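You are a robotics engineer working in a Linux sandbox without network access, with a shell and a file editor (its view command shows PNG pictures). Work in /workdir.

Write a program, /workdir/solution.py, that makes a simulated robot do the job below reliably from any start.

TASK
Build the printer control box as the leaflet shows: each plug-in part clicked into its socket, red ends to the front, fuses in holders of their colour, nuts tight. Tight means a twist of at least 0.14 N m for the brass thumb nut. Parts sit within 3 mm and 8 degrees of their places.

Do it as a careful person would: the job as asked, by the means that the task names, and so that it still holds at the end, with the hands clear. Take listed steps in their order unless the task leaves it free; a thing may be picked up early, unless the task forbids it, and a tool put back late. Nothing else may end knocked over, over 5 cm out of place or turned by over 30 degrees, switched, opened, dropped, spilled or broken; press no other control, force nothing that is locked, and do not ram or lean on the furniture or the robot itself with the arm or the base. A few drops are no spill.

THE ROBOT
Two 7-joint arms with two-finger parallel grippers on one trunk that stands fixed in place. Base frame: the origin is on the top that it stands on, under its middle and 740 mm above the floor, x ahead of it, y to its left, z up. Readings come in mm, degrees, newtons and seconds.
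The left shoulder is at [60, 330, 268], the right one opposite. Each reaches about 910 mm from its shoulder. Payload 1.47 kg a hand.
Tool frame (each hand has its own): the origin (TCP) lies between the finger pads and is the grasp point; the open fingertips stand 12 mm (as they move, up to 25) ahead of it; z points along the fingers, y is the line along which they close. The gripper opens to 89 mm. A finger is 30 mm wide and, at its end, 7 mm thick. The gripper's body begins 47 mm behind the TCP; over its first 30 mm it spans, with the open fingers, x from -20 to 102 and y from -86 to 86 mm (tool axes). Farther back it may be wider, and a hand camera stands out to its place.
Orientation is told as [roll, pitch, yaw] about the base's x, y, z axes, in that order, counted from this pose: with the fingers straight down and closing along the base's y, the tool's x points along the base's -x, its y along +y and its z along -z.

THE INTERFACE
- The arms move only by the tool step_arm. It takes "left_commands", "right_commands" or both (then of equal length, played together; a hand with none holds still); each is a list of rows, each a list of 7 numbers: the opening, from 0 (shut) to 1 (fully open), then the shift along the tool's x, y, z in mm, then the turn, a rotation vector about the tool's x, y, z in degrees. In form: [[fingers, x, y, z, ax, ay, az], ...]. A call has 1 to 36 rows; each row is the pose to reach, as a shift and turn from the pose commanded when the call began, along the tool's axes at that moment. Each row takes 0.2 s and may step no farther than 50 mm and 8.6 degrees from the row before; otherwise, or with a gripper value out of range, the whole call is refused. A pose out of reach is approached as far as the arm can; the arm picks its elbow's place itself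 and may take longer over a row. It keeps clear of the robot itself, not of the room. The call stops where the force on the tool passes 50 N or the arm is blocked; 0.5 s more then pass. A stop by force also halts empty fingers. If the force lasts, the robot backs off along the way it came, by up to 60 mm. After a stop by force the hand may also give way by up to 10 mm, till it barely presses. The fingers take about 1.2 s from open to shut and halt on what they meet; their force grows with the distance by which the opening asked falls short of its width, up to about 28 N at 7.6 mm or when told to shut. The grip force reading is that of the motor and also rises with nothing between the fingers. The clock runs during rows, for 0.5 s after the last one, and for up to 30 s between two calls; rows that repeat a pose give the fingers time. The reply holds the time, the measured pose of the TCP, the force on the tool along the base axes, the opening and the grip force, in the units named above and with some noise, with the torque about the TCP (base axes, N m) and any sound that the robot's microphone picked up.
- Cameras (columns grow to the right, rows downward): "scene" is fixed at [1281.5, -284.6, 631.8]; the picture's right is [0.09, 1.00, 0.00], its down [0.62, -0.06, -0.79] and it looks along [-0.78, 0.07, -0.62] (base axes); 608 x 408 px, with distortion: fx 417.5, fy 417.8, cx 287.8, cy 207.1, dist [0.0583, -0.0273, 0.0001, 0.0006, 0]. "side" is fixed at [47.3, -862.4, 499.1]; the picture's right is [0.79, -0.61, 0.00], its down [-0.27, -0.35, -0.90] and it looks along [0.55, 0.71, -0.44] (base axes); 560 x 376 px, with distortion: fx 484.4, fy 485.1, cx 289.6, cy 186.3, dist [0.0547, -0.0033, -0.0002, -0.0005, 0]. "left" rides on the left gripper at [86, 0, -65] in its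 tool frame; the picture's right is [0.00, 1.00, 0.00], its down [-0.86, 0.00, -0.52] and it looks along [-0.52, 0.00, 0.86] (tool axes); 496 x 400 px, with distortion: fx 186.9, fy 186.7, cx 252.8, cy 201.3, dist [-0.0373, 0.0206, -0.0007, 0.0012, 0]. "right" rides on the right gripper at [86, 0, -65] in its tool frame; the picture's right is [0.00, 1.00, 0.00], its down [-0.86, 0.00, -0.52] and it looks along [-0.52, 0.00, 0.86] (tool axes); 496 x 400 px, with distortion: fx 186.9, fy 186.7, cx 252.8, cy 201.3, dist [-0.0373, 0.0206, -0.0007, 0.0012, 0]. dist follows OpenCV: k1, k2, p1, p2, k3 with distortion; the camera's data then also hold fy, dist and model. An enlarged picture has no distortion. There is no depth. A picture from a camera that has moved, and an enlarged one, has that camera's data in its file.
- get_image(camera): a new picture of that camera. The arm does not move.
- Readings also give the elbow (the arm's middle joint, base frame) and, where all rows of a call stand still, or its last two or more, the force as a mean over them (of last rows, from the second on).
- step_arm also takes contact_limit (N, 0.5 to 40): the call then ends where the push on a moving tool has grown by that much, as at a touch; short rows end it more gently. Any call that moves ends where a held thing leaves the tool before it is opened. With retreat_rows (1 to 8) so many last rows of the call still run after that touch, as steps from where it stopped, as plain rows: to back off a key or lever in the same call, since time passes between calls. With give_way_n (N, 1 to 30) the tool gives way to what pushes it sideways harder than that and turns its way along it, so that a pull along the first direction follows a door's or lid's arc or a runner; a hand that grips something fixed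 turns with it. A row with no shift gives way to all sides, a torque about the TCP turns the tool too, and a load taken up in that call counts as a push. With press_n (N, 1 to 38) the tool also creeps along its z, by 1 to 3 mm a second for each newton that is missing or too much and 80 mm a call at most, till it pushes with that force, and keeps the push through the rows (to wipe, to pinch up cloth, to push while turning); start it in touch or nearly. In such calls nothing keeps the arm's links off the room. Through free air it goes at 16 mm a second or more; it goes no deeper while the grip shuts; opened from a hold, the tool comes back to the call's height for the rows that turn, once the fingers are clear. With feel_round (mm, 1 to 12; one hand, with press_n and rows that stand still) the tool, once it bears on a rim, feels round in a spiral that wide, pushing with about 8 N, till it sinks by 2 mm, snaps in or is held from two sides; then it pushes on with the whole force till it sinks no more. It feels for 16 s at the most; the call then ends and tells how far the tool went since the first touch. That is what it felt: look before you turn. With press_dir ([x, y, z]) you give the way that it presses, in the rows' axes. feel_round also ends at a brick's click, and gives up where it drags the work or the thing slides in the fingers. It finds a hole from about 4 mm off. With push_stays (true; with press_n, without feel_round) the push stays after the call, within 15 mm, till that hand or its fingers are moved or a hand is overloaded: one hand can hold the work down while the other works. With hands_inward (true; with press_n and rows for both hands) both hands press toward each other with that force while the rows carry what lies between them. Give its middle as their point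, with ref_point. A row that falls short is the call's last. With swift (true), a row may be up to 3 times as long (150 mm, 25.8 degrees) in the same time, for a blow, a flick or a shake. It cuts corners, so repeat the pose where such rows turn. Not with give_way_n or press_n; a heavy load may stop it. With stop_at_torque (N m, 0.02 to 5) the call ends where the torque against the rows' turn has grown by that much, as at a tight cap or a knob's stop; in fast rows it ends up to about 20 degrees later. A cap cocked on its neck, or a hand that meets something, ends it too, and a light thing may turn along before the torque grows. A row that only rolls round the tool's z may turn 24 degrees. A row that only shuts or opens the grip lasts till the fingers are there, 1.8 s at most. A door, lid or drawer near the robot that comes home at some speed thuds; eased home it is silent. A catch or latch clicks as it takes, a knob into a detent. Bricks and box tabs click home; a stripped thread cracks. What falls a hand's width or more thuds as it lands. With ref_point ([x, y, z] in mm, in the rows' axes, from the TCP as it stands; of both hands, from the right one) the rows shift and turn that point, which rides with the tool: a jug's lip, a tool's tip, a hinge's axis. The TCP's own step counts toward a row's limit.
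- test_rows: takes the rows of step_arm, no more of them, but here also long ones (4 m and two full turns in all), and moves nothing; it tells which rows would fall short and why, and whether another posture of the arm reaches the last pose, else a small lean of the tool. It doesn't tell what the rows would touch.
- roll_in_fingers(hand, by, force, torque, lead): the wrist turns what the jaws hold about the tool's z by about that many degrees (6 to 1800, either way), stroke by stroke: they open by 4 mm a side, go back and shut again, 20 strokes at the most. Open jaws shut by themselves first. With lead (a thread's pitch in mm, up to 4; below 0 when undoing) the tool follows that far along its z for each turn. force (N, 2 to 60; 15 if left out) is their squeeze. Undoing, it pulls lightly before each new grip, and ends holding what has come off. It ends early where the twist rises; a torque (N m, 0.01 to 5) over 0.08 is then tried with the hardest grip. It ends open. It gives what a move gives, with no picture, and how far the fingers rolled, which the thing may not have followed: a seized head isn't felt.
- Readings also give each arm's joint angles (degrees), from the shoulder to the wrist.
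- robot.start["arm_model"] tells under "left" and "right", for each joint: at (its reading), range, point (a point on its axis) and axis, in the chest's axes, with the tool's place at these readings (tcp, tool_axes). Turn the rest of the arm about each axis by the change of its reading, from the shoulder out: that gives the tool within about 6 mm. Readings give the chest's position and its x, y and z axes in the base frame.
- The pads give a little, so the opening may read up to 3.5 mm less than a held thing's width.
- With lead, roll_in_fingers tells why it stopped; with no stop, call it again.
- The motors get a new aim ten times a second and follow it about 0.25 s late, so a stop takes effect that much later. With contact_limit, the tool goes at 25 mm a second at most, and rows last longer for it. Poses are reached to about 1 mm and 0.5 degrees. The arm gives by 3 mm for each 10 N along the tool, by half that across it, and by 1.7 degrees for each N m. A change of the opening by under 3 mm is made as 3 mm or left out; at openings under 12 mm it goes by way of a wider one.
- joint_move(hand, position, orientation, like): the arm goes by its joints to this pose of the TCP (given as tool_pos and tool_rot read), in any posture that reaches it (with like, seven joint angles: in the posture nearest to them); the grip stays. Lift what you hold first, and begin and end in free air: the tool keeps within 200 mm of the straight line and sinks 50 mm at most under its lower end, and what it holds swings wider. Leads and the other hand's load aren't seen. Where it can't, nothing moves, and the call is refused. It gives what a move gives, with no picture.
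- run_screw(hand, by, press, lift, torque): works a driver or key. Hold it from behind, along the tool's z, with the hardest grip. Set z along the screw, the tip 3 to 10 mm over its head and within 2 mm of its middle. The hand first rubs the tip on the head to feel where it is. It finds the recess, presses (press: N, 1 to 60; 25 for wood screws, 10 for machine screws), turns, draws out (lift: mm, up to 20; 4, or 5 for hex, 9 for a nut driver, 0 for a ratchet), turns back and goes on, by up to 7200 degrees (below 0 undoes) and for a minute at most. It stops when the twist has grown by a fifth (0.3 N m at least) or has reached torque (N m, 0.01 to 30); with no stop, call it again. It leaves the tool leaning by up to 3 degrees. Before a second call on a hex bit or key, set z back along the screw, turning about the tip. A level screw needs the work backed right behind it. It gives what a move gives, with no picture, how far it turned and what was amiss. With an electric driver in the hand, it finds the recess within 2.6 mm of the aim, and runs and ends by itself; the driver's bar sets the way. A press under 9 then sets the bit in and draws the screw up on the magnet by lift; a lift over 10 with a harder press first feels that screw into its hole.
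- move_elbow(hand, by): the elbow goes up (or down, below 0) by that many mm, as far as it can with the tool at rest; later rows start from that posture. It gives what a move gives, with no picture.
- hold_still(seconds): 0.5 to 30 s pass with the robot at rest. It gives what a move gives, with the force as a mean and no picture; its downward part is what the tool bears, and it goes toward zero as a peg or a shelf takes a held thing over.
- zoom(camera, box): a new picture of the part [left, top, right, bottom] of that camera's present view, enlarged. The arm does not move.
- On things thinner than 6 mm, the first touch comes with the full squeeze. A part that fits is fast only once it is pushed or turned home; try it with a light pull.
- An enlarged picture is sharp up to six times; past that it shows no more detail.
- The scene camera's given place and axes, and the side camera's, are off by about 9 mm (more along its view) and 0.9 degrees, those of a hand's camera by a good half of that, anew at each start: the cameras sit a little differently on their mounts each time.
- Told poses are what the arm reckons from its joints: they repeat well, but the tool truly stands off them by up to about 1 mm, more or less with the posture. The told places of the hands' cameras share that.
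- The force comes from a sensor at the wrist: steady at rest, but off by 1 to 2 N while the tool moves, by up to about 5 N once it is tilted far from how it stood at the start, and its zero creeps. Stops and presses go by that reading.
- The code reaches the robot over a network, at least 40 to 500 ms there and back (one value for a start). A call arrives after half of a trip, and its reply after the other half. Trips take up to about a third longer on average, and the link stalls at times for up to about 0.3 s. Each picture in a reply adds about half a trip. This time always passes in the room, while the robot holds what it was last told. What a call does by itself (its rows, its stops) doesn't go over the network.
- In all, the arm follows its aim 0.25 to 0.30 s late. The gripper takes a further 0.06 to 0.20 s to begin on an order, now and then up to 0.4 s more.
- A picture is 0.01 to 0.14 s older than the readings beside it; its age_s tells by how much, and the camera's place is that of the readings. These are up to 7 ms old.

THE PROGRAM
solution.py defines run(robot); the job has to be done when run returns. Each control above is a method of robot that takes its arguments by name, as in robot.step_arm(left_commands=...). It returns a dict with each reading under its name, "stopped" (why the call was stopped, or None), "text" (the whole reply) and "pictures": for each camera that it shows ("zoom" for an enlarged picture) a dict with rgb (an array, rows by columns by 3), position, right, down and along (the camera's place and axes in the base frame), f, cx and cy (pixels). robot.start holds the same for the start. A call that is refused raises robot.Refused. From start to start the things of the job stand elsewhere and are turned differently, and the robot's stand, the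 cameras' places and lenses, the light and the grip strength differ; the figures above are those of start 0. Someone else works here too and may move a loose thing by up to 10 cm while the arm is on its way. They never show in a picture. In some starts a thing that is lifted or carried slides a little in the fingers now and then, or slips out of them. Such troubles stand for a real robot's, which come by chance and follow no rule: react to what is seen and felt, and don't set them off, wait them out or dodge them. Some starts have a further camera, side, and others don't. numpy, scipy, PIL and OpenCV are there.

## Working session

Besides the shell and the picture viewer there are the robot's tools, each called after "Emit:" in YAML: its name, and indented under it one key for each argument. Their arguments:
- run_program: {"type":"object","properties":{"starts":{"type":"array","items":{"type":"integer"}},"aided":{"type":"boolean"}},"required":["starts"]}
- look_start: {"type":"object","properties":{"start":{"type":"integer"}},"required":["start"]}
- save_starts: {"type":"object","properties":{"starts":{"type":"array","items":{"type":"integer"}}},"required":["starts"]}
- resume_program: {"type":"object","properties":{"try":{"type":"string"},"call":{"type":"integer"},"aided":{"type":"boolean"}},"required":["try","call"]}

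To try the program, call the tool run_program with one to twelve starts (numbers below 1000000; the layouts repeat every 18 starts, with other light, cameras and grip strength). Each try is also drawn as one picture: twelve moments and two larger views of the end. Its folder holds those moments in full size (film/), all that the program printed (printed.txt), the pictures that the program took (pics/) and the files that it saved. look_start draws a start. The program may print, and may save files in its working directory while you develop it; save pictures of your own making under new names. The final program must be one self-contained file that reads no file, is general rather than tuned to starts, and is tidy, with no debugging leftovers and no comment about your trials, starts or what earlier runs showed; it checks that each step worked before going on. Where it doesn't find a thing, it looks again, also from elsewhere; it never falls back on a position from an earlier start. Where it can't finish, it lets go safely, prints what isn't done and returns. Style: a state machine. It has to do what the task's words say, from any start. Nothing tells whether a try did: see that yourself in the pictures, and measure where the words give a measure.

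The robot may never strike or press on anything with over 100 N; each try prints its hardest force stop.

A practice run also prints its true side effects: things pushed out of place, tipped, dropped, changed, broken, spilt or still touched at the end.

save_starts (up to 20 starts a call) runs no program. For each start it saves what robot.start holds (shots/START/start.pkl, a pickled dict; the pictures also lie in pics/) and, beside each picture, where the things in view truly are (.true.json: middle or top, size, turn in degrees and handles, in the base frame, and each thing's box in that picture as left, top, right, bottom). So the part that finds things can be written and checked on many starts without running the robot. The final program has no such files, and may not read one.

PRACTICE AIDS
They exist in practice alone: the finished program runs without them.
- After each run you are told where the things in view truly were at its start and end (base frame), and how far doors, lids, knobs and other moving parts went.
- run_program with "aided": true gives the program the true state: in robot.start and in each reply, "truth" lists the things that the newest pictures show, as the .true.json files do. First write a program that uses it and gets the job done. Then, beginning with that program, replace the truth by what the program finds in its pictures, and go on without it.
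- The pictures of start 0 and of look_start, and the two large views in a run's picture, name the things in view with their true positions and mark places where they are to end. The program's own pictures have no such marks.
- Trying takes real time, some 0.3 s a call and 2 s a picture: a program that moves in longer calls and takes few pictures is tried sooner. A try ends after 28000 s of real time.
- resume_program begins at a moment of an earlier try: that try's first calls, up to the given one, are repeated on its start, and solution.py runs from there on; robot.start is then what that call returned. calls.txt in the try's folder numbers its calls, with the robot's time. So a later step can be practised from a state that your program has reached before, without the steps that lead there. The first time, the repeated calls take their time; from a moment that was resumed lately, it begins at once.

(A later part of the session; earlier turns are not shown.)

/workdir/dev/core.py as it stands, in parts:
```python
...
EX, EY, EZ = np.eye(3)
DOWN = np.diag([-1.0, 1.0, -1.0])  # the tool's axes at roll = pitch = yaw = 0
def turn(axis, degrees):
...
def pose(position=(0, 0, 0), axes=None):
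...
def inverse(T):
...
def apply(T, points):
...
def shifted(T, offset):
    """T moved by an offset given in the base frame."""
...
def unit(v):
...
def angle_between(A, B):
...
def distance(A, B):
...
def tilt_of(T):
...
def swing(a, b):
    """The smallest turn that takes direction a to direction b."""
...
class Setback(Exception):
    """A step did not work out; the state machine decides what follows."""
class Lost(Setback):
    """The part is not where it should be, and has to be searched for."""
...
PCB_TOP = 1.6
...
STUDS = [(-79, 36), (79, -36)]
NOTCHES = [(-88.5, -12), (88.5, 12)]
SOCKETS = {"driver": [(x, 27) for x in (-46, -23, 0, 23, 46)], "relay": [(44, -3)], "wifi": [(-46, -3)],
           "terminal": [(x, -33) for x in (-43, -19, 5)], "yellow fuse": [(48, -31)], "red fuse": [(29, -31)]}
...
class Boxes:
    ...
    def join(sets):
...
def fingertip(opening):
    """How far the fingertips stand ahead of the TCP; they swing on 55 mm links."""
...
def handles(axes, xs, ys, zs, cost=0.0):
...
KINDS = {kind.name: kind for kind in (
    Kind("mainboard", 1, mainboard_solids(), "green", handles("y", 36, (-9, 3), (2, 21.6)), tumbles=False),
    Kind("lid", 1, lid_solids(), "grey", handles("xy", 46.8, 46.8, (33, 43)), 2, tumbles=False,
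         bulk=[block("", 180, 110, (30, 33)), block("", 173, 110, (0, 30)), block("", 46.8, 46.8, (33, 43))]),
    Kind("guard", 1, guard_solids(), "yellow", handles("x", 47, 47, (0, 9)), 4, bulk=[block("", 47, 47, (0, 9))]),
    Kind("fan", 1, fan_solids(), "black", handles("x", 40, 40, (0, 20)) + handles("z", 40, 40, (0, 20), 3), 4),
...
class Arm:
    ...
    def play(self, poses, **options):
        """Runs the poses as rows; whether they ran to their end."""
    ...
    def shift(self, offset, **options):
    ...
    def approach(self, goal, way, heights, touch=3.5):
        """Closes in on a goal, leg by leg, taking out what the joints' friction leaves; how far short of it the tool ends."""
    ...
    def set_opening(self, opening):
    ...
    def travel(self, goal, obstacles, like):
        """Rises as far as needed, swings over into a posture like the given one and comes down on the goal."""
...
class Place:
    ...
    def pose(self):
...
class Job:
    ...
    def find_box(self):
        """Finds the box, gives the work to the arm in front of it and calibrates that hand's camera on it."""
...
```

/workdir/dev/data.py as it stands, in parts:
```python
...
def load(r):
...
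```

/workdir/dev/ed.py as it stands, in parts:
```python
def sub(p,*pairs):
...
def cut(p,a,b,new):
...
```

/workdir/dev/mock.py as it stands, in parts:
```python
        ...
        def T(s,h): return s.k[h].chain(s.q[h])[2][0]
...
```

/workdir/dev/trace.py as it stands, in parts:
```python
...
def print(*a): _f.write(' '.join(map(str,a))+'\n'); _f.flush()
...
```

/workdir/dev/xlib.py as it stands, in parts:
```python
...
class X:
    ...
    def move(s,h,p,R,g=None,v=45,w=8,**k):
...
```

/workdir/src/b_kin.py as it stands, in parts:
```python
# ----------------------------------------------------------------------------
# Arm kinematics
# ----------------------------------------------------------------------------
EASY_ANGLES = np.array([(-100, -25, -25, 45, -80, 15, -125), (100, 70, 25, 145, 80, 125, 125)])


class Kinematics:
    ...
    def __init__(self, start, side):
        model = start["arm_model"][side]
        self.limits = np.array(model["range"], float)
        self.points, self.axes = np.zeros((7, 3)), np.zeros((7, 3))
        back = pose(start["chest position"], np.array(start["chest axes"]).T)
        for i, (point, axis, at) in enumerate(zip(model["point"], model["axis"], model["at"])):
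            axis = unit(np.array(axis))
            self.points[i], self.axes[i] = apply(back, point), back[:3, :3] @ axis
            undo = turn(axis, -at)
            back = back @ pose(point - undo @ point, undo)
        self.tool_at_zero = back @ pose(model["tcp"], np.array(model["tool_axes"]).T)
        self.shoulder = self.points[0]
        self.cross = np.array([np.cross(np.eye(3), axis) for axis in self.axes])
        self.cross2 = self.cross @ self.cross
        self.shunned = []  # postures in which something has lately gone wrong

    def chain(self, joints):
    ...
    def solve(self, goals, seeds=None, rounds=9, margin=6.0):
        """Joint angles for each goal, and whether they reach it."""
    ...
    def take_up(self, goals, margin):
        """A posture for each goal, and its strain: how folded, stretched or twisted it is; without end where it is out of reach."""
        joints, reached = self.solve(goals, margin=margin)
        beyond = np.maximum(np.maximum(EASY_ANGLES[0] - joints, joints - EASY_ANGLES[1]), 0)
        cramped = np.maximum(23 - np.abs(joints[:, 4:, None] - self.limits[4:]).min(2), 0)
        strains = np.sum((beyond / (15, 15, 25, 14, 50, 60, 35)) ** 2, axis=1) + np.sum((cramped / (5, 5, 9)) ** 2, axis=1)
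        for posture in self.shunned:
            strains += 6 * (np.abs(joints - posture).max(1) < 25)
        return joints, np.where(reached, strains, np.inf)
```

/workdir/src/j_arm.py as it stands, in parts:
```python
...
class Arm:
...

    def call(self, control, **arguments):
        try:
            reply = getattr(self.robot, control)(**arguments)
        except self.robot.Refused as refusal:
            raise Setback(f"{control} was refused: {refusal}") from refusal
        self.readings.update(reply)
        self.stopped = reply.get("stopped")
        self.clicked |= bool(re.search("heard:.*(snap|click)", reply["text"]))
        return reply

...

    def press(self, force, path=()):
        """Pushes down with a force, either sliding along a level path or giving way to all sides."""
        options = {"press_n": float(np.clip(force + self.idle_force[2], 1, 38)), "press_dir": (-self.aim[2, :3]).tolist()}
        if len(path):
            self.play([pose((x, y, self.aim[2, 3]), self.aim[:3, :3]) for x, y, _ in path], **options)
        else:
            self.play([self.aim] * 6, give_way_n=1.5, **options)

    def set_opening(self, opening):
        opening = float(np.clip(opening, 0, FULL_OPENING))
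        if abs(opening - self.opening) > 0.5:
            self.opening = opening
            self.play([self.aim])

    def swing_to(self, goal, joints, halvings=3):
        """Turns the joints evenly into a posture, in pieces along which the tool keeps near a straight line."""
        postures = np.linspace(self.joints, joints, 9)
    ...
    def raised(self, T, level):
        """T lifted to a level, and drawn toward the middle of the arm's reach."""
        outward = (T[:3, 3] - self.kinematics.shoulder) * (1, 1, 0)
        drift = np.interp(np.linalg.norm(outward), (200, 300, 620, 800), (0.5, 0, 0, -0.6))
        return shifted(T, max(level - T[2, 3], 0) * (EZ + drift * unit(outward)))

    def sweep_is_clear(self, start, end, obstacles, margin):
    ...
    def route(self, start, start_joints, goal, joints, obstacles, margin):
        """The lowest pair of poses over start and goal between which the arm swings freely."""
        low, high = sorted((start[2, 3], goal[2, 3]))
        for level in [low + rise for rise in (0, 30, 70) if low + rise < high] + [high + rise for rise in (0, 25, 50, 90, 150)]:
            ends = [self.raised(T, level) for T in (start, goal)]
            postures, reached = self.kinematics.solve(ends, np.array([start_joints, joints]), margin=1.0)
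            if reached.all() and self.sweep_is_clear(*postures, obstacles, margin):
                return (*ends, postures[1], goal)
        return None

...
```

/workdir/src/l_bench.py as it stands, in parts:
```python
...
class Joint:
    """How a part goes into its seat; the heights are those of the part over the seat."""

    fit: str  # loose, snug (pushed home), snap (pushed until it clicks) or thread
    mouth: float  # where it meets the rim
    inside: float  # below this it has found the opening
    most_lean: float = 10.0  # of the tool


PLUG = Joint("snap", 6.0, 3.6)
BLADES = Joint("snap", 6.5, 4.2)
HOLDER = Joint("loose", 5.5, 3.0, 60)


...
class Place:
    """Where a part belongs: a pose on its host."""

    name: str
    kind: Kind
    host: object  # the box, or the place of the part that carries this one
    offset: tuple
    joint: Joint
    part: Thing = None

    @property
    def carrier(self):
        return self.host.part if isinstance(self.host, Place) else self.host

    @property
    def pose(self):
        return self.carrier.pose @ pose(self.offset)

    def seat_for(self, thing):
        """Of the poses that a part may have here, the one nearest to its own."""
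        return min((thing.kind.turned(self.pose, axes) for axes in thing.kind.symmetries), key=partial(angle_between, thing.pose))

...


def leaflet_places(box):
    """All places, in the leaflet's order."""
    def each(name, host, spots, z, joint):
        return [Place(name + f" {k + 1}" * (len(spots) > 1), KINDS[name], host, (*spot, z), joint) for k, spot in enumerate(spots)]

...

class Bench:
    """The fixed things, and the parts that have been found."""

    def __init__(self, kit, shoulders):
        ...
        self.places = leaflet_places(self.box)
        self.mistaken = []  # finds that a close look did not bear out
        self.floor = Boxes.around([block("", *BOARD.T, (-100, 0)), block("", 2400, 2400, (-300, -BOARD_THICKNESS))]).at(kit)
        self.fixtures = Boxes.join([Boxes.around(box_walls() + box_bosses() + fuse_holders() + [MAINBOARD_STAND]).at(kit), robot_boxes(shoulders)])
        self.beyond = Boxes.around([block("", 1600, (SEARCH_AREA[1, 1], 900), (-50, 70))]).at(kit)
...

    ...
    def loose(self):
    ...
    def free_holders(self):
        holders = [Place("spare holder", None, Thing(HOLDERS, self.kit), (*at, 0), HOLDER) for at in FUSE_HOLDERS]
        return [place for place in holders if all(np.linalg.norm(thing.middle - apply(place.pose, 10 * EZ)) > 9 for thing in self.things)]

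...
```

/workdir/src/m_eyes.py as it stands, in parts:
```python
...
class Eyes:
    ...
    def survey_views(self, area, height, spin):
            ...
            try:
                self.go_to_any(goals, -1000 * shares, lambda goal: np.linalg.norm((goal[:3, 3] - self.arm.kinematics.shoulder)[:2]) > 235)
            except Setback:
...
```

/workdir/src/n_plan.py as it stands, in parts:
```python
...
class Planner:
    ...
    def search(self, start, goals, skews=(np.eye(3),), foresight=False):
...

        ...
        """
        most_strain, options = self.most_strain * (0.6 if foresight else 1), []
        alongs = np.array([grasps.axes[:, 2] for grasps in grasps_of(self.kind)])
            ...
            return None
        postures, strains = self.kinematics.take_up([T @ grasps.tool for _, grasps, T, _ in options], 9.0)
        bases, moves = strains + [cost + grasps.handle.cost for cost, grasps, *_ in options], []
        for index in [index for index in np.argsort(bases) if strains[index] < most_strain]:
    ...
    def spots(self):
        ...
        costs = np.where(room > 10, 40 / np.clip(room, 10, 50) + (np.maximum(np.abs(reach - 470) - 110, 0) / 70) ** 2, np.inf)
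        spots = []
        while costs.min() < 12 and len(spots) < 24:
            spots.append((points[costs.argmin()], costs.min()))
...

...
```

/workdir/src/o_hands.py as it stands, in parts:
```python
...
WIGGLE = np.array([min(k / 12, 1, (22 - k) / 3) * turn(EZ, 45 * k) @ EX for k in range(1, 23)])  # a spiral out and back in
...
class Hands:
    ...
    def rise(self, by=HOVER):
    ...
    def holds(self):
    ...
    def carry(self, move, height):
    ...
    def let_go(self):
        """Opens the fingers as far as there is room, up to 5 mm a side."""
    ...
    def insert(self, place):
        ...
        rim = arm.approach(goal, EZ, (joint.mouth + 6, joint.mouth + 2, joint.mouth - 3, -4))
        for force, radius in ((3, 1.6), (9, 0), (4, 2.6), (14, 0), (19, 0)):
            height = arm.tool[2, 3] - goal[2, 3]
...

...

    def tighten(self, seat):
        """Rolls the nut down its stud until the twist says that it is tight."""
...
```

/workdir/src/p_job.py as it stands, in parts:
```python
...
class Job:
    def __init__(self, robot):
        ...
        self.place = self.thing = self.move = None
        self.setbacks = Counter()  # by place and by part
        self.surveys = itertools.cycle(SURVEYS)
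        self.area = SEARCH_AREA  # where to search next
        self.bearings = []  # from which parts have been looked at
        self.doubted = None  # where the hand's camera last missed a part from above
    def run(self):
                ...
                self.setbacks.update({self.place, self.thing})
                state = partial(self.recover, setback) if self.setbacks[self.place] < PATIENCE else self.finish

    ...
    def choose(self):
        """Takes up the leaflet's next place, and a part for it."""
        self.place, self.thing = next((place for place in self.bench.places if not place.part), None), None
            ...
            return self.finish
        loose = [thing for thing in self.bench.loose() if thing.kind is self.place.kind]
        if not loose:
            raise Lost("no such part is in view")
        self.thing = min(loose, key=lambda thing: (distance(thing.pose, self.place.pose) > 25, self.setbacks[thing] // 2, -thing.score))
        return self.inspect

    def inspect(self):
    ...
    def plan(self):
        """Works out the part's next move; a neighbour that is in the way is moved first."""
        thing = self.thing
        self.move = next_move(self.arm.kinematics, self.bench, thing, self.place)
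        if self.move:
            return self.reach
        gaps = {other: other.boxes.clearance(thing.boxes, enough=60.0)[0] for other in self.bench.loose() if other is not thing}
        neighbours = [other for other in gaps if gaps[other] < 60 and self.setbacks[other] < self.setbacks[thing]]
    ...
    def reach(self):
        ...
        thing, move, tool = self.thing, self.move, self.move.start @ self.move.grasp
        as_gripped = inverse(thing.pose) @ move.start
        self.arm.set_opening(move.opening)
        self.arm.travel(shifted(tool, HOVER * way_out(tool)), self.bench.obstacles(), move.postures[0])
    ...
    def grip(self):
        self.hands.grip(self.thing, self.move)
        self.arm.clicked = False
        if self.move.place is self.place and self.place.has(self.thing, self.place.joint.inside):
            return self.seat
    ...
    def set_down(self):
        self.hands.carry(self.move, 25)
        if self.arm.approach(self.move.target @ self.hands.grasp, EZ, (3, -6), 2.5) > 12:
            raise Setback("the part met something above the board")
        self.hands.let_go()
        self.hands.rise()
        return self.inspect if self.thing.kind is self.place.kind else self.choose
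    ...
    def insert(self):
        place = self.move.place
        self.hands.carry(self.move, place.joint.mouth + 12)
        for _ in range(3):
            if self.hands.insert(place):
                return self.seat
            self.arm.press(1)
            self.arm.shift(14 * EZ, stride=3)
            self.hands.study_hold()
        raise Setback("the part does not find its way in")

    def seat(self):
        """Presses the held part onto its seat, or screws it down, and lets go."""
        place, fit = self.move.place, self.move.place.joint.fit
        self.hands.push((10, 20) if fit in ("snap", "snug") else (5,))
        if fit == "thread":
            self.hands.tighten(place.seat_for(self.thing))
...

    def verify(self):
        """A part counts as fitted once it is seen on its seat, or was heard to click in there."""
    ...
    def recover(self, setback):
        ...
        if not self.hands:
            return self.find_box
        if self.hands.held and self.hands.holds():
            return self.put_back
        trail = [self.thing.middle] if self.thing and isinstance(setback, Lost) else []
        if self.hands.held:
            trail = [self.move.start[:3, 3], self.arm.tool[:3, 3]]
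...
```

```bash
cd /workdir && ls runs | tail -8; ls -t dev | head -8; cat $(ls -t dev/x*.py dev/e*.py 2>/dev/null | head -1) | head -50; grep -v "pic " runs/023_*/log.txt | tail -42 | cut -c1-170
```

```text
022_start0
022_start1
022_start2
022_start3
022_start4
022_start5
023_start0
023_start2
tm.sh
core.py
p1.py
p4.py
p3.py
data.py
snapl.py
k1.py
from pics import *
SH=[np.array([60,330,268.]),np.array([60,-330,268.])]
def bench_at(p):
    B=Bench(p['K'],SH); B.leaflet=B.leaflet_boxes(0,2000,0)
    g=Ground.__new__(Ground); g.kit,g.to_kit=B.kit,B.to_kit; g.grey,g.board=p['ground']; B.ground=g
    B.things=[Thing(KINDS[k],T) for k,T,m in p['things']]
    th=[t for t,x in zip(B.things,p['things']) if x[2]]
    return B,th[0] if th else None
def truth_of(p,th):
    tr=[x for x in p['truth'] or [] if th.kind.name in x['name']]
    return min(tr,key=lambda x:np.linalg.norm(x['centre']-th.middle)) if tr else None
def inspections(run):
    P=load(run); out=[]
    for i,p in enumerate(P[:-1]):
        if p['tag']=='close_views' and P[i-1]['tag']!='close_views' and P[i+1]['tag']=='close_views': out.append((p,P[i+1]))
    return out
runs/023_start2/log.txt:   #6 9s travel/swing_to join  (545.0 272.7 149.4) F(0.0 -0.2 -0.5) w88.7 
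runs/023_start2/log.txt:   #8 15s travel/swing_to join  (432.0 263.2 200.6) F(-0.7 0.8 0.4) w88.7 
runs/023_start2/log.txt:   #10 18s travel/swing_to join  (499.0 251.8 156.6) F(-0.2 0.4 -0.3) w88.7 
runs/023_start2/log.txt:   #12 20s travel/swing_to join  (525.6 277.8 171.8) F(-0.5 0.0 -0.1) w88.7 
runs/023_start2/log.txt:   #14 23s experiment/set_opening step  (-8.1 12.5 163.3) F(-0.3 0.0 -0.2) w0.0 
runs/023_start2/log.txt:   #15 26s travel/swing_to join  (-44.3 0.3 88.0) F(-0.7 0.0 -0.2) w0.0 
runs/023_start2/log.txt:   #16 29s experiment/approach step c3.5 (-44.8 0.4 42.6) F(0.0 -0.3 -0.1) w0.0 
runs/023_start2/log.txt:   #17 31s experiment/approach step c3.5 (-44.8 -0.5 27.7) F(0.4 0.0 -0.1) w0.0 TOUCH6
runs/023_start2/log.txt:   #18 32s _run_code/experiment step  (-44.9 -0.5 27.7) F(0.1 0.1 0.6) w0.0 
runs/023_start2/log.txt:   #19 34s _run_code/experiment step  (-44.9 -0.4 27.7) F(0.3 0.1 0.1) w0.0 
runs/023_start2/log.txt:   #20 36s _run_code/experiment step  (-45.1 -0.2 27.6) F(-5.7 0.5 10.7) w0.0 
runs/023_start2/log.txt:   #21 37s _run_code/experiment step  (-45.1 -0.2 27.5) F(-11.4 1.0 21.3) w0.0 
runs/023_start2/log.txt:   #22 39s _run_code/experiment step  (-45.1 -0.2 27.5) F(-6.0 0.7 18.6) w0.0 
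runs/023_start2/log.txt:   #23 41s _run_code/experiment step  (-45.0 -0.2 27.5) F(-6.2 0.8 26.3) w0.0 
runs/023_start2/log.txt:   #24 42s _run_code/experiment step  (-45.1 -0.2 27.5) F(-7.5 -1.2 26.7) w0.0 
runs/023_start2/log.txt:   #25 44s _run_code/experiment step  (-45.1 -0.1 27.5) F(-6.1 3.6 26.4) w0.0 
runs/023_start2/log.txt:   #26 46s _run_code/experiment step  (-40.3 0.3 82.5) F(-0.3 0.1 -0.6) w0.0 
runs/023_start2/log.txt:   #27 49s travel/swing_to join  (45.3 0.4 87.5) F(0.2 -0.3 0.1) w0.0 
runs/023_start2/log.txt:   #28 52s experiment/approach step c3.5 (45.5 0.2 43.3) F(-0.2 -0.1 -0.1) w0.0 
runs/023_start2/log.txt:   #29 53s experiment/approach step c3.5 (45.0 0.4 27.9) F(-0.1 0.1 0.4) w0.0 TOUCH6
runs/023_start2/log.txt:   #30 55s _run_code/experiment step  (45.1 0.4 28.0) F(0.1 0.0 -0.4) w0.0 
runs/023_start2/log.txt:   #31 56s _run_code/experiment step  (45.1 0.4 27.9) F(0.1 0.0 0.2) w0.0 
runs/023_start2/log.txt:   #32 58s _run_code/experiment step  (44.9 0.3 27.8) F(-5.6 1.0 12.1) w0.0 
runs/023_start2/log.txt:   #33 60s _run_code/experiment step  (44.8 0.3 27.7) F(-11.1 1.8 24.0) w0.0 
runs/023_start2/log.txt:   #34 61s _run_code/experiment step  (44.9 0.3 27.7) F(-6.8 1.4 21.5) w0.0 
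runs/023_start2/log.txt:   #35 63s _run_code/experiment step  (45.0 0.4 27.7) F(-7.7 1.9 30.6) w0.0 
runs/023_start2/log.txt:   #36 65s _run_code/experiment step  (45.0 0.3 27.7) F(-8.8 -0.4 30.9) w0.0 
runs/023_start2/log.txt:   #37 66s _run_code/experiment step  (45.0 0.4 27.7) F(-8.5 3.6 31.2) w0.0 
runs/023_start2/log.txt:   #38 68s _run_code/experiment step  (49.5 0.6 82.9) F(0.2 0.0 -0.3) w0.0 
runs/023_start2/log.txt:   #39 73s travel/swing_to join  (0.4 0.3 87.9) F(-0.4 0.1 -0.2) w0.0 
runs/023_start2/log.txt:   #40 77s experiment/approach step c3.5 (0.5 0.1 42.6) F(0.1 0.1 -0.2) w0.0 
runs/023_start2/log.txt:   #41 78s experiment/approach step c3.5 (0.1 0.4 31.4) F(-0.3 -0.1 -0.3) w0.0 TOUCH5
runs/023_start2/log.txt:   #42 80s _run_code/experiment step  (0.2 0.2 31.4) F(-0.2 -0.1 -0.3) w0.0 
runs/023_start2/log.txt:   #43 81s _run_code/experiment step  (0.2 0.2 31.4) F(-0.5 -0.4 0.6) w0.0 
runs/023_start2/log.txt:   #44 83s _run_code/experiment step  (0.0 0.4 31.2) F(-5.8 0.8 12.0) w0.0 
runs/023_start2/log.txt:   #45 85s _run_code/experiment step  (-0.1 0.4 31.2) F(-11.6 1.9 23.8) w0.0 
runs/023_start2/log.txt:   #46 86s _run_code/experiment step  (0.1 0.4 31.2) F(-6.9 1.8 21.3) w0.0 
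runs/023_start2/log.txt:   #47 88s _run_code/experiment step  (0.2 0.3 31.1) F(-7.9 2.5 30.4) w0.0 
runs/023_start2/log.txt:   #48 89s _run_code/experiment step  (0.2 0.2 31.1) F(-8.8 0.9 30.9) w0.0 
runs/023_start2/log.txt:   #49 91s _run_code/experiment step  (0.2 0.3 31.1) F(-8.5 3.9 31.3) w0.0 
runs/023_start2/log.txt:   #50 93s _run_code/experiment step  (4.2 0.7 86.6) F(0.0 0.4 -0.2) w0.0 
runs/023_start2/log.txt:END 93.3 cpu 1.686014456
```

```bash
cd /workdir && grep -E "push/press|insert/press" runs/022_start0/log.txt | sed -n 1,60p | cut -c1-130 | awk 'NR%2==1' | head -30; grep -n "==" runs/022_start3/log.txt | sed -n 13,18p
```

```text
   #83 148s push/press step g1.5 p4.7 (-0.2 -2.4 45.1) F(0.3 0.2 2.2) w11.9 
   #142 260s push/press step g1.5 p10.1 (-46.3 27.3 49.8) F(-0.8 0.2 9.0) w13.2 
   #144 265s push/press step g1.5 p1.1 (-48.0 26.8 50.0) F(0.4 -0.1 4.0) w13.2 
   #152 281s push/press step g1.5 p1.1 (-50.9 26.5 58.5) F(0.3 0.4 1.4) w0.0 
   #230 423s push/press step g1.5 p20.2 (-16.8 27.0 49.9) F(-2.1 0.3 19.7) w12.9 heard: snap
   #262 481s push/press step g1.5 p9.8 (5.8 27.1 51.7) F(-0.7 0.6 8.2) w12.9 
   #264 485s push/press step g1.5 p1 (4.5 26.2 51.6) F(0.3 0.1 3.4) w13.2 
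   #272 502s push/press step g1.5 p29.9 (-0.5 26.2 58.3) F(-0.4 -0.5 28.9) w0.0 heard: snap
   #327 604s push/press step g1.5 p9.8 (28.7 26.2 52.1) F(0.5 0.5 8.9) w12.9 
   #329 609s push/press step g1.5 p1 (27.2 26.0 50.9) F(0.6 0.2 3.5) w12.9 
   #409 761s push/press step g1.5 p9.4 (50.9 27.0 51.5) F(-1.0 -0.1 8.7) w12.9 
   #411 765s push/press step g1.5 p1 (50.2 26.6 51.4) F(-0.4 -0.3 4.1) w12.9 
   #419 782s push/press step g1.5 p29.5 (46.6 26.2 58.2) F(-0.5 -0.1 27.5) w0.0 heard: snap
   #503 941s push/press step g1.5 p9.5 (44.1 -5.2 51.9) F(-0.2 0.3 8.4) w18.8 
   #505 946s push/press step g1.5 p1 (42.5 -6.1 52.0) F(2.6 1.0 1.4) w18.8 
   #513 963s push/press step g1.5 p1 (40.2 -5.6 58.7) F(1.6 0.3 2.1) w0.0 
   #543 1020s push/press step g1.5 p9.6 (-45.2 -3.8 49.3) F(-1.4 0.2 8.7) w12.9 
   #545 1024s push/press step g1.5 p1 (-45.9 -4.1 47.8) F(2.1 0.4 1.9) w12.9 
   #638 1196s push/press step g1.5 p19.4 (-43.2 -33.6 51.4) F(0.2 0.6 17.4) w14.9 
   #646 1213s push/press step g1.5 p21.6 (-43.1 -33.0 57.2) F(-3.0 0.3 20.1) w0.0 heard: snap
   #698 1315s push/press step g1.5 p9.2 (-12.3 -33.7 52.2) F(0.0 0.4 8.3) w11.9 
   #700 1320s push/press step g1.5 p1 (-12.8 -33.7 51.2) F(0.0 0.0 2.5) w11.9 
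   #795 1484s push/press step g1.5 p9.2 (9.8 -32.6 52.1) F(-1.3 -0.2 9.2) w11.9 
   #797 1488s push/press step g1.5 p1 (8.9 -33.4 51.0) F(0.5 0.8 2.2) w11.9 
   #826 1543s insert/press step g1.5 p9 (47.2 -30.1 53.8) F(-1.5 0.5 8.8) w5.3 
   #828 1547s push/press step g1.5 p10 (47.1 -30.1 52.4) F(0.6 0.0 10.4) w5.3 
   #830 1552s push/press step g1.5 p1 (46.5 -30.8 49.6) F(-0.5 0.2 4.0) w5.3 
   #863 1610s insert/press step g1.5 p8.2 (28.1 -34.9 55.1) F(-0.5 0.2 7.3) w5.3 
   #865 1618s insert/press step g1.5 p13.2 (27.6 -34.8 53.7) F(-1.4 0.0 12.2) w5.3 
   #867 1623s push/press step g1.5 p1 (27.7 -35.0 50.1) F(-0.2 -0.5 4.4) w5.3 
1615:== yellow fuse call 1312 t 2381 cpu 120
1656:== red fuse call 1344 t 2440 cpu 121
1782:== red fuse call 1448 t 2638 cpu 131
1803:== red fuse call 1464 t 2676 cpu 140
1871:== red fuse call 1519 t 2790 cpu 143
1892:== red fuse call 1535 t 2828 cpu 152
```

```bash
cd /workdir && grep -l "def experiment" dev/*.py /tmp/*.py 2>/dev/null; sed -n '/^def experiment/,$p' runs/023_start0/solution.py 2>/dev/null | head -30; ls runs/023_start0; cat dev/build.py
```

```text
dev/e2.py
dev/subset.py
/tmp/subset.py
/tmp/x.py
def experiment(job):
    job.find_box(); arm,B=job.arm,job.bench; rec=[]
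    for x,yaw,lean in ((-45,0,0),(45,90,0),(0,-80,20)):
        goal=B.kit@pose((x,0,28),turn(EZ,yaw+(180 if B.kit[0,0]<0 else 0))@turn(EY,lean)@DOWN)
        arm.set_opening(0)
        arm.travel(shifted(goal,60*EZ),Boxes.join([B.floor,B.fixtures]),arm.kinematics.solve(goal)[0][0])
        arm.approach(goal,EZ,(15,-10)); arm.line(arm.aim,rest=2); f0=arm.idle_force
        for d in ((0,0,0),(0,0,-5),(0,0,-5),(-2,0,0),(-2,0,-5),(0,1.5,0),(0,-3,0)):
            arm.shift(np.array(d,float),stride=2.5,rest=3)
            rec.append((arm.aim,arm.tool,arm.joints,arm.force-f0,arm.reading('torque')))
        arm.shift(70*EZ,stride=10)
    pickle.dump((rec,{k:v for k,v in job.robot.start.items() if k!='pictures'},arm.side),open('rec.pkl','wb'))
calls.txt
film
film.png
log.txt
pics
pics.pkl
printed.txt
rec.pkl
snap
solution.py
import glob,sys
def build(upto='z',out=None,extra=()):
    s=''.join(open(f).read() for f in sorted(glob.glob('/workdir/src/*.py')) if f.split('/')[-1][0]<=upto)
    s=s.rstrip('\n')+'\n'+''.join('\n\n'+open(f).read() for f in extra)
    if out: open(out,'w').write(s)
    return s
if __name__=='__main__':
    build('z','/workdir/dev/core.py'); build('z','/workdir/solution.py',sys.argv[1:])
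```

```bash
cd /workdir && cat > /tmp/x.py <<'EOF'
def experiment(job):
    job.find_box(); arm,B=job.arm,job.bench
    goal=B.kit@pose((0,0,28),turn(EZ,40+(180 if B.kit[0,0]<0 else 0))@DOWN)
    arm.set_opening(0)
    arm.travel(shifted(goal,40*EZ),Boxes.join([B.floor,B.fixtures]),arm.kinematics.solve(goal)[0][0])
    out=unit((goal[:3,3]-arm.kinematics.shoulder)*(1,1,0))
    for k,gw in ((0.49,0),(0.49,1.5),(0,1.5)):
        print('case',k,gw)
        arm.approach(goal,EZ,(8,-10))
        d=unit(-EZ-k*out)
        for F in (10,20,30,42,1):
            arm.play([arm.aim]*6,press_n=float(np.clip(-F*d[2],1,38)),press_dir=(d@arm.aim[:3,:3]).tolist(),**({'give_way_n':gw} if gw else {}))
        arm.shift(25*EZ,stride=10)
EOF
python3 dev/build.py dev/trace.py /tmp/x.py
```

```text
(no output)
```

Emit:
run_program:
  starts: [0]
  aided: true

```text
start 0: the program ran to its end; ended at 85 s after 39 calls; force stops 0; side effects: none; picture: runs/024_start0/film.png
truly, at the start (base frame, mm): green mainboard middle [332.0, -96.0, 31.0], turned -2.0 degrees; cable grommet middle [464.0, -117.0, 23.0], turned 2.0 degrees; cable grommet middle [496.0, -316.0, 23.0], turned 134.0 degrees; control box lid middle [782.0, -116.0, 33.0], turned -2.0 degrees; stepper driver middle [198.0, -90.0, 19.0], turned 69.0 degrees; stepper driver middle [262.0, -249.0, 19.0], turned 11.0 degrees; stepper driver middle [260.0, -345.0, 7.0], turned 137.0 degrees; stepper driver middle [562.0, -306.0, 19.0], turned 90.0 degrees; stepper driver middle [390.0, -199.0, 23.0], turned -2.0 degrees; terminal block middle [175.0, -200.0, 18.0], turned -14.0 degrees; terminal block middle [353.0, -320.0, 18.0], turned -44.0 degrees; terminal block middle [360.0, -201.0,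 18.0], turned 61.0 degrees; red fuse middle [665.0, -281.0, 22.0], turned -2.0 degrees; yellow fuse middle [715.0, -283.0, 22.0], turned -2.0 degrees; wifi module middle [748.0, -332.0, 21.0], turned 45.0 degrees; blue relay middle [914.0, -277.0, 9.0], turned -97.0 degrees
truly, at the end (base frame, mm): green mainboard middle [332.0, -97.0, 31.0], turned -2.0 degrees; cable grommet middle [463.0, -117.0, 23.0], turned 2.0 degrees; cable grommet middle [496.0, -316.0, 23.0], turned 134.0 degrees; control box lid middle [782.0, -116.0, 33.0], turned -2.0 degrees; stepper driver middle [198.0, -90.0, 19.0], turned 69.0 degrees; stepper driver middle [262.0, -249.0, 19.0], turned 11.0 degrees; stepper driver middle [260.0, -345.0, 7.0], turned 137.0 degrees; stepper driver middle [562.0, -306.0, 19.0], turned 90.0 degrees; stepper driver middle [390.0, -199.0, 23.0], turned -2.0 degrees; terminal block middle [175.0, -200.0, 18.0], turned -14.0 degrees; terminal block middle [353.0, -320.0, 18.0], turned -44.0 degrees; terminal block middle [360.0, -201.0, 18.0], turned 61.0 degrees; red fuse middle [665.0, -281.0, 22.0], turned -2.0 degrees; yellow fuse middle [714.0, -283.0, 22.0], turned -2.0 degrees; wifi module middle [747.0, -332.0, 21.0], turned 45.0 degrees; blue relay middle [914.0, -277.0, 9.0], turned -97.0 degrees
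```

```bash
cd /workdir && grep -v "pic " runs/024_start0/log.txt | tail -30 | cut -c1-170
```

```text
   #14 29s experiment/set_opening step  (19.3 -6.8 159.2) F(-0.5 -0.1 0.1) w0.0 
   #15 32s travel/swing_to join  (-0.3 -0.7 67.9) F(0.1 0.1 0.5) w0.0 
case 0.49 0
   #16 35s experiment/approach step c3.5 (0.3 -0.3 35.9) F(-0.5 0.5 0.2) w0.0 
   #17 37s experiment/approach step c3.5 (-0.4 -0.1 28.3) F(-0.4 0.1 0.2) w0.0 TOUCH5
   #18 40s _run_code/experiment step p8.98 (-0.2 -0.0 28.2) F(-0.2 -0.1 9.8) w0.0 
   #19 42s _run_code/experiment step p18 (-0.3 -0.0 28.2) F(-1.2 0.1 21.5) w0.0 
   #20 44s _run_code/experiment step p26.9 (-0.4 -0.0 28.2) F(-0.8 0.3 30.5) w0.0 
   #21 46s _run_code/experiment step p37.7 (-0.5 -0.0 28.2) F(-2.6 0.0 43.8) w0.0 
   #22 49s _run_code/experiment step p1 (-0.0 -0.2 28.3) F(-0.3 -0.1 0.6) w0.0 
   #23 50s _run_code/experiment step  (-0.1 -0.3 53.3) F(-0.4 -0.4 -0.3) w0.0 
case 0.49 1.5
   #24 53s experiment/approach step c3.5 (0.5 -0.4 35.9) F(0.1 -0.2 -0.1) w0.0 
   #25 55s experiment/approach step c3.5 (-0.7 0.2 28.4) F(-0.9 -0.1 2.2) w0.0 TOUCH4
   #26 57s _run_code/experiment step p8.98 g1.5 (-0.7 0.3 28.3) F(2.1 0.4 8.4) w0.0 
   #27 59s _run_code/experiment step p18 g1.5 (-0.9 0.1 28.4) F(5.6 1.2 17.7) w0.0 
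   #28 61s _run_code/experiment step p26.9 g1.5 (-1.1 0.3 28.3) F(10.3 1.8 24.3) w0.0 
   #29 64s _run_code/experiment step p37.7 g1.5 (-1.7 0.4 28.4) F(14.9 4.1 34.4) w0.0 
   #30 66s _run_code/experiment step p1 g1.5 (-7.0 -2.6 28.8) F(2.1 -1.2 0.4) w0.0 
   #31 68s _run_code/experiment step  (-7.2 -2.5 53.2) F(-0.3 -0.4 0.1) w0.0 
case 0 1.5
   #32 70s experiment/approach step c3.5 (-0.4 0.6 35.8) F(-0.1 0.0 0.1) w0.0 
   #33 72s experiment/approach step c3.5 (0.4 0.7 28.4) F(0.2 0.2 0.5) w0.0 TOUCH5
   #34 74s _run_code/experiment step p10 g1.5 (0.4 0.7 28.3) F(-1.7 0.1 10.6) w0.0 
   #35 76s _run_code/experiment step p20 g1.5 (0.3 0.9 28.3) F(-1.8 -0.2 19.8) w0.0 
   #36 78s _run_code/experiment step p30 g1.5 (0.3 0.9 28.3) F(-0.3 -0.2 28.1) w0.0 
   #37 81s _run_code/experiment step p38 g1.5 (0.3 0.9 28.2) F(-0.3 -0.5 37.5) w0.0 
   #38 83s _run_code/experiment step p1 g1.5 (-6.5 -2.3 28.5) F(2.6 -0.2 2.8) w0.0 
   #39 84s _run_code/experiment step  (-8.6 -2.4 52.0) F(-0.2 0.1 0.1) w0.0 
END 84.5 cpu 1.188435009
```

```bash
cd /workdir; for r in 0 4; do awk '/^== grommet 1/,0' runs/022_start$r/log.txt | grep -E "==|insert/|push/press|push_home/" | grep -v "nut" | cut -c1-110 | awk '/== lid/{s=1} /== fan/{s=0} !s' | sed 's/ step//; s/g1.5 //' | grep -v "approach.*w[0-9.]* *$" ; done | head -70
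```

```text
== grommet 1 call 871 t 1628 cpu 78
   #895 1675s insert/approach c3.5 (-89.2 -11.8 53.7) F(0.1 0.2 -0.1) w11.9 TOUCH6
   #896 1677s push/press p9.5 (-89.0 -11.7 53.7) F(1.1 0.1 7.7) w11.9 
   #897 1679s push/press p19.5 (-88.9 -11.6 53.6) F(-1.1 -0.4 19.5) w11.9 
   #898 1682s push/press p1 (-89.4 -11.8 53.7) F(0.0 -0.6 3.7) w11.9 
   #901 1687s push_home/set_opening  (-90.7 -11.6 84.3) F(0.0 0.2 -0.3) w0.0 
   #904 1693s push_home/approach c3.5 (-89.6 -11.6 70.3) F(-0.1 -0.1 0.0) w0.0 TOUCH5
   #905 1695s push/press p21.7 (-89.4 -11.4 70.1) F(-0.6 -0.6 20.0) w0.0 
   #906 1698s push/press p31.7 (-89.6 -11.5 70.0) F(-0.6 0.8 31.5) w0.0 
   #907 1700s push/press p1 (-95.9 -13.4 70.2) F(1.2 0.1 2.0) w0.0 
   #908 1702s push_home/rise  (-96.4 -13.8 101.3) F(0.0 0.3 -0.5) w0.0 
== grommet 2 call 910 t 1703 cpu 79
   #934 1750s insert/approach c3.5 (88.2 11.9 53.0) F(-0.4 -0.3 0.6) w11.9 TOUCH6
   #935 1752s push/press p9.6 (88.5 12.0 53.0) F(0.5 0.3 7.2) w11.9 
   #936 1754s push/press p19.6 (88.6 12.1 52.9) F(-0.5 -0.4 17.7) w11.9 
   #937 1757s push/press p1 (87.9 11.9 53.0) F(-0.3 0.1 3.3) w11.9 
   #940 1762s push_home/set_opening  (86.4 11.9 81.5) F(-0.1 0.0 -0.4) w0.0 
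   #943 1768s push_home/approach c3.5 (87.6 11.5 70.5) F(-0.3 -0.2 0.2) w0.0 TOUCH5
   #944 1770s push/press p21.6 (88.3 11.5 70.3) F(-2.9 -0.5 20.4) w0.0 
   #945 1772s push/press p31.6 (88.3 11.4 70.2) F(0.1 -0.3 29.0) w0.0 
   #946 1774s push/press p1 (86.1 10.6 70.5) F(0.5 -0.2 2.4) w0.0 
   #947 1776s push_home/rise  (85.5 10.7 99.7) F(-0.1 -0.2 -0.5) w0.0 
== fan call 1040 t 2254 cpu 84
   #1063 2297s insert/approach c3.5 (0.5 -0.9 89.3) F(-1.0 -0.2 0.6) w39.9 TOUCH6
   #1064 2299s push/press p9.8 (0.3 -1.0 89.2) F(-0.9 0.2 8.3) w39.9 
   #1065 2301s push/press p19.8 (-0.0 -0.9 88.9) F(-1.3 -1.1 18.8) w39.9 
   #1066 2304s push/press p1 (-1.5 -1.4 89.3) F(2.4 0.2 2.5) w39.9 
   #1069 2309s push_home/set_opening  (-2.1 -1.3 119.7) F(0.0 0.5 0.5) w0.0 
   #1072 2316s push_home/approach c3.5 (-1.8 -1.8 94.8) F(-0.3 0.0 1.2) w0.0 TOUCH6
   #1073 2318s push/press p22.5 (-1.4 -1.6 94.4) F(0.2 0.3 19.5) w0.0 
   #1074 2321s push/press p30.5 (-1.5 -1.8 93.3) F(-1.0 0.2 28.9) w0.0 heard: snap
   #1075 2323s push/press p1.5 (-6.2 -3.1 93.6) F(1.9 -0.2 2.8) w0.0 
   #1076 2325s push_home/rise  (-7.3 -3.4 125.3) F(0.1 0.1 0.4) w0.0 
== guard call 1078 t 2326 cpu 86
   #1122 2414s insert/approach c3.5 (-0.8 -1.5 90.8) F(0.0 0.1 1.4) w46.9 TOUCH5
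   #1123 2416s push/press p10.3 (-0.1 -1.4 90.9) F(-1.0 0.0 9.9) w46.9 
   #1124 2418s push/press p20.3 (-0.5 -1.6 89.7) F(0.1 -1.5 18.9) w46.9 heard: snap
   #1125 2421s push/press p1.3 (-0.7 -1.6 89.8) F(0.1 -0.3 3.3) w46.9 
== None call 1128 t 2424 cpu 92
== grommet 1 call 988 t 1791 cpu 86
   #1011 1837s insert/approach c3.5 (-88.2 -10.9 74.0) F(-0.6 -0.2 -0.1) w12.1 TOUCH6
   #1012 1843s insert/press p2.8 (-89.5 -10.5 61.7) F(1.7 -1.9 1.9) w12.1 
   #1013 1845s push/press p9.8 (-89.3 -10.8 53.1) F(-1.2 -1.1 8.8) w12.1 
   #1014 1847s push/press p19.8 (-89.1 -10.8 53.0) F(-1.2 0.3 18.7) w12.1 
   #1015 1849s push/press p1 (-89.3 -11.0 53.1) F(-0.7 -0.9 3.5) w12.1 
   #1018 1854s push_home/set_opening  (-89.6 -11.4 84.1) F(-0.5 -0.4 -0.2) w0.0 
   #1021 1860s push_home/approach c3.5 (-89.1 -11.3 70.2) F(-0.3 -0.3 0.1) w0.0 TOUCH5
   #1022 1862s push/press p21.8 (-88.6 -11.2 70.0) F(-2.1 -0.3 20.9) w0.0 
   #1023 1864s push/press p31.8 (-88.6 -11.2 69.8) F(-2.6 -1.9 33.2) w0.0 
   #1024 1866s push/press p1 (-92.3 -11.6 70.4) F(0.5 -1.6 2.5) w0.0 
   #1025 1868s push_home/rise  (-93.5 -12.0 100.9) F(-0.3 -0.3 -0.2) w0.0 
== grommet 2 call 1027 t 1870 cpu 87
   #1051 1909s insert/approach c3.5 (87.8 13.7 66.0) F(0.5 -0.4 -0.5) w12.1 TOUCH3
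   #1052 1914s insert/press p2.9 (87.9 13.7 51.7) F(-1.4 -1.7 4.1) w12.1 
   #1053 1916s push/press p9.9 (88.0 13.6 51.7) F(-1.2 -0.8 9.2) w12.1 
   #1054 1918s push/press p19.9 (88.0 13.6 51.6) F(0.9 0.1 17.0) w12.1 
   #1055 1920s push/press p1 (87.7 13.4 51.7) F(2.7 0.8 1.2) w12.1 
   #1058 1925s push_home/set_opening  (86.7 12.1 82.9) F(-0.4 -0.3 0.0) w0.0 
   #1061 1930s push_home/approach c3.5 (88.4 12.1 70.6) F(-0.5 -0.4 0.7) w0.0 TOUCH6
   #1062 1932s push/press p22 (89.3 12.3 70.2) F(-2.5 -0.2 19.6) w0.0 
   #1063 1935s push/press p32 (89.2 12.4 70.2) F(-0.8 -0.3 30.4) w0.0 
   #1064 1937s push/press p1 (83.9 10.9 70.3) F(1.0 0.2 2.8) w0.0 
   #1065 1938s push_home/rise  (82.5 10.5 100.4) F(-0.2 -0.3 -0.2) w0.0 
== fan call 1174 t 2435 cpu 94
   #1197 2476s insert/approach c3.5 (0.6 1.8 95.6) F(-0.6 -0.5 0.2) w40.0 TOUCH3
   #1198 2481s insert/press p3.2 (0.2 2.1 89.2) F(-0.9 -1.3 3.0) w40.0 
   #1199 2483s push/press p10.2 (0.8 1.8 89.4) F(-0.7 -0.4 8.4) w40.0 
   #1200 2485s push/press p20.2 (0.4 1.8 89.1) F(-0.1 -0.6 18.4) w40.0 
   #1201 2487s push/press p1.2 (-0.7 1.1 89.4) F(0.7 0.9 2.7) w40.0 
   #1204 2492s push_home/set_opening  (-0.6 0.9 120.0) F(-0.4 -0.5 0.2) w0.0 
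```

```bash
cd /workdir && grep -n "SOCKETS = " -A3 src/*.py && cat > /tmp/e.py <<'EOF'
from ed import *
cut('src/j_arm.py','    def press(self','    def set_opening','''    def press(self, force, path=()):
        """Pushes down gently, either sliding along a level path or giving way to all sides."""
        options = {"press_n": float(max(force + self.idle_force[2], 1)), "press_dir": (-self.aim[2, :3]).tolist()}
        if len(path):
            self.play([pose((x, y, self.aim[2, 3]), self.aim[:3, :3]) for x, y, _ in path], **options)
        else:
            self.play([self.aim] * 6, give_way_n=1.5, **options)

    def bear(self, force):
        """Bears straight down on what the tool rests on; the aim moves aslant, since the arm bends outward under a load."""
        way = unit(-EZ - OUTWARD_BEND * unit(self.outward(self.aim)))
        relieved = shifted(self.aim, 0.3 * (self.force - self.idle_force) * (1, 1, 0))
        push = np.clip(-(force * EZ + self.idle_force) @ way, 1, 38)
        self.play([relieved] * 6, press_n=float(push), press_dir=(way @ self.aim[:3, :3]).tolist())

''')
sub('src/j_arm.py','''        outward = (T[:3, 3] - self.kinematics.shoulder) * (1, 1, 0)
''','''        outward = self.outward(T)
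''','''    def call(self, control''','''    def outward(self, T):
        return (T[:3, 3] - self.kinematics.shoulder) * (1, 1, 0)

    def call(self, control''','''# ----------------------------------------------------------------------------
class Arm:''','''# ----------------------------------------------------------------------------
OUTWARD_BEND = 0.49  # how far the loaded arm gives outward for each millimetre that it gives upward


class Arm:''','''            if reached.all() and self.sweep_is_clear(''','''            if reached.all() and np.abs(postures[1] - joints)[::2].max() < 35 and self.sweep_is_clear(''')
sub('src/m_eyes.py','np.linalg.norm((goal[:3, 3] - self.arm.kinematics.shoulder)[:2])','np.linalg.norm(self.arm.outward(goal))')
sub('src/b_kin.py','''        self.shunned = []  # postures in which something has lately gone wrong
''','','''        for posture in self.shunned:
            strains += 6 * (np.abs(joints - posture).max(1) < 25)
''','','(-100, -25, -25, 45','(-100, -25, -15, 45','(100, 70, 25, 145','(100, 70, 15, 145','(15, 15, 25, 14,','(15, 15, 15, 14,')
cut('src/o_hands.py','        for force, radius in ((3, 1.6)','    def tighten','''
        def is_over(height):
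            return self.holds() and not arm.clicked and arm.tool[2, 3] - goal[2, 3] > height

        for force, radius in ((3, 1.6), (4, 2.6)):
            if is_over(max(joint.inside, rim - 1.5)):
                arm.press(force, goal[:3, 3] + radius * WIGGLE)
            if is_over(joint.inside):
                self.push(joint.forces[:1])
        if not self.holds():
            raise Lost("the part has slipped out of the fingers")
        return not is_over(joint.inside)

    def push(self, forces):
        """Pushes down harder and harder until a click is heard, and eases off."""
        self.arm.press(6)
        for force in forces:
            if not self.arm.clicked:
                self.arm.bear(force)
        self.arm.bear(1)

    def push_home(self, kind, seat, forces):
        """Pushes with shut fingers on the top of a part that stands over its seat."""
        arm, handle = self.arm, kind.handles[0]
        top = apply(seat, (*(handle.low + handle.high)[:2] / 2, handle.high[2]))
        tool = pose(top + fingertip(0) * EZ, swing(arm.aim[:3, 2], -EZ) @ arm.aim[:3, :3])
        arm.set_opening(0)
        if not -2.5 < arm.approach(tool, EZ, (13, 6, -3.5)) < 7:
            raise Setback("the fingertips did not meet the part's top where it should be")
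        self.push(forces)
        self.rise()

''')
sub('src/l_bench.py','''    most_lean: float = 10.0  # of the tool
''','''    most_lean: float = 10.0  # of the tool

    @property
    def forces(self):
        """The pushes that it may take to go home; the grip can pass on all but the last."""
        return {"snap": (19, 28, 41), "snug": (19, 32)}.get(self.fit, ())
''','''    name: str
    kind: Kind
    host''','''    step: int  # of the leaflet
    name: str
    kind: Kind
    host''','Place("spare holder"','Place(0, "spare holder"','''        self.mistaken = []  # finds that a close look did not bear out
''','''        self.mistaken = []  # finds that a close look did not bear out
        self.mishaps = []  # poses of the tool at which taking a part, or setting one down, has gone wrong
''')
cut('src/l_bench.py','    def each(name','class Bench','''    def each(step, name, host, spots, z, joint):
        return [Place(step, name + f" {k + 1}" * (len(spots) > 1), KINDS[name], host, (*spot, z), joint) for k, spot in enumerate(spots)]

    def plugs(step, *names, joint=PLUG):
        return [place for name in names for place in each(step, name, board, SOCKETS[name], PCB_TOP, joint)]

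    board, = each(2, "mainboard", box, [(0, 0)], 10, Joint("loose", 6, 2, 25))
    lid, = each(8, "lid", box, [(0, 0)], 16, Joint("loose", 30, 2.5, 60))
    return [board, *plugs(3, "driver"), *plugs(4, "relay", "wifi"), *plugs(5, "terminal"), *plugs(6, "yellow fuse", "red fuse", joint=BLADES),
            *each(7, "grommet", box, NOTCHES, 24, Joint("snug", 22, 12)), lid, *each(9, "nut", box, STUDS, 48.6, Joint("thread", 12, 8, 1)),
            *each(10, "fan", lid, [(0, 0)], 33, Joint("snap", 10, 6)), *each(11, "guard", lid, [(0, 0)], 46.5, Joint("snap", 6.5, 4))]


''')
sub('src/n_plan.py','(0.6 if foresight','(0.7 if foresight','''        postures, strains = self.kinematics.take_up([T @ grasps.tool for _, grasps, T, _ in options], 9.0)
''','''        tools = [T @ grasps.tool for _, grasps, T, _ in options]
        postures, strains = self.kinematics.take_up(tools, 9.0)
        for mishap in self.bench.mishaps:
            if distance(mishap, start) < self.kind.shape.radius + 30:
                strains += [3 * (angle_between(mishap, tool) < 22) for tool in tools]
''','''        spots = []
''','''        for mishap in self.bench.mishaps:
            costs += 3 * (np.linalg.norm((points - mishap[:3, 3])[:, :2], axis=1) < 45)
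        spots = []
''')
sub('src/p_job.py','''        self.setbacks = Counter()  # by place and by part
''','''        self.setbacks = Counter()  # by place and by part
        self.moves = Counter()  # by place
        self.attempt = None  # the tool's pose for which the hand is making, to take a part or to set it down
''','''                state = partial(self.recover''','''                state = partial(self.recover''','''        """Takes up the leaflet's next place, and a part for it."""''','''        """Takes up a place of the leaflet's next step, and a part for it."""''','''        loose = [thing for thing in self.bench.loose() if thing.kind is self.place.kind]
        if not loose:
            raise Lost("no such part is in view")
        self.thing = min(loose, key=lambda thing: (distance(thing.pose, self.place.pose) > 25, self.setbacks[thing] // 2, -thing.score))
        return self.inspect
''','''        due = [place for place in self.bench.places if not place.part and place.step == self.place.step]
        ranks = {(place, thing): (min(distance(thing.pose, place.pose), 25), self.setbacks[thing] // 2, tilt_of(thing.pose) > 30, -thing.score)
                 for place in due for thing in self.bench.loose() if thing.kind is place.kind}
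        if not ranks:
            raise Lost("no such part is in view")
        self.place, self.thing = min(ranks, key=ranks.get)
        return self.inspect
''','''        thing = self.thing
        self.move = next_move''','''        thing = self.thing
        self.moves[self.place] += 1
        if self.moves[self.place] > 4 + 2 * self.setbacks[self.place]:
            raise Setback("the part has been moved often and is not fitted yet")
        self.move = next_move''','''        as_gripped = inverse(thing.pose) @ move.start
''','''        self.attempt, as_gripped = tool, inverse(thing.pose) @ move.start
''','''        self.arm.clicked = False
''','''        self.attempt, self.arm.clicked = None, False
''','''        self.hands.carry(self.move, 25)
''','''        self.attempt = self.move.target @ self.move.grasp
        self.hands.carry(self.move, 25)
''','''            raise Setback("the part met something above the board")
''','''            raise Setback("the part met something above the board")
        self.attempt = None
''','''            self.arm.press(1)
            self.arm.shift(14''','''            self.arm.shift(14''','''            return self.find_box
        if self.hands.held and''','''            return self.find_box
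        if self.attempt is not None:
            self.bench.mishaps.append(self.attempt)
            self.attempt = None
        if self.hands.held and''')
cut('src/p_job.py','        place, fit = self.move.place','    def verify','''        place = self.move.place
        self.hands.push(place.joint.forces[:-1])
        if place.joint.fit == "thread":
            self.hands.tighten(place.seat_for(self.thing))
        self.hands.let_go()
        self.hands.rise()
        if place is not self.place:
            return self.inspect
        return self.push_home if place.joint.forces and not self.arm.clicked else self.verify

    def push_home(self):
        self.hands.push_home(self.thing.kind, self.place.seat_for(self.thing), self.place.joint.forces[1:])
        return self.verify

''')
EOF
PYTHONPATH=dev python3 /tmp/e.py && python3 dev/build.py dev/trace.py && cat dev/mock.py | sed -n 1,200p | grep -n "press\|give" ; cat dev/subset.py
```

```text
src/d_models.py:16:SOCKETS = {"driver": [(x, 27) for x in (-46, -23, 0, 23, 46)], "relay": [(44, -3)], "wifi": [(-46, -3)],
src/d_models.py-17-           "terminal": [(x, -33) for x in (-43, -19, 5)], "yellow fuse": [(48, -31)], "red fuse": [(29, -31)]}
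src/d_models.py-18-
src/d_models.py-19-
21:        def step_arm(s,contact_limit=None,press_n=None,press_dir=None,give_way_n=None,stop_at_torque=None,**k):
35:            return s.rep(h,stop,'heard: snap' if press_n and press_n>(15 if th.kind.count>1 else 25) else '')
# usage: subset.py layout=name,name ...  -> builds solution.py doing only these places
import sys,pickle,glob; sys.path.insert(0,'/workdir/dev'); import build
plan={}
for a in sys.argv[1:]:
    l,names=a.split('='); K=pickle.load(open(f'/workdir/dev/benches/{l}.pkl','rb'))['K']; plan[(float(K[0,3]),float(K[1,3]))]=names.split(',')
open('/tmp/subset.py','w').write(f'''
def experiment(job):
    plan={plan!r}
    def survey():
        names=plan[min(plan,key=lambda k:np.linalg.norm(job.bench.kit[:2,3]-k))]
        job.bench.places=[p for p in job.bench.places if p.name.replace(' ','') in names or p.kind.name.replace(' ','') in names]
        del job.survey
        return job.survey()
    job.survey=survey; job.run()
''')
build.build('z','/workdir/solution.py',['/workdir/dev/trace.py','/tmp/subset.py'])
```

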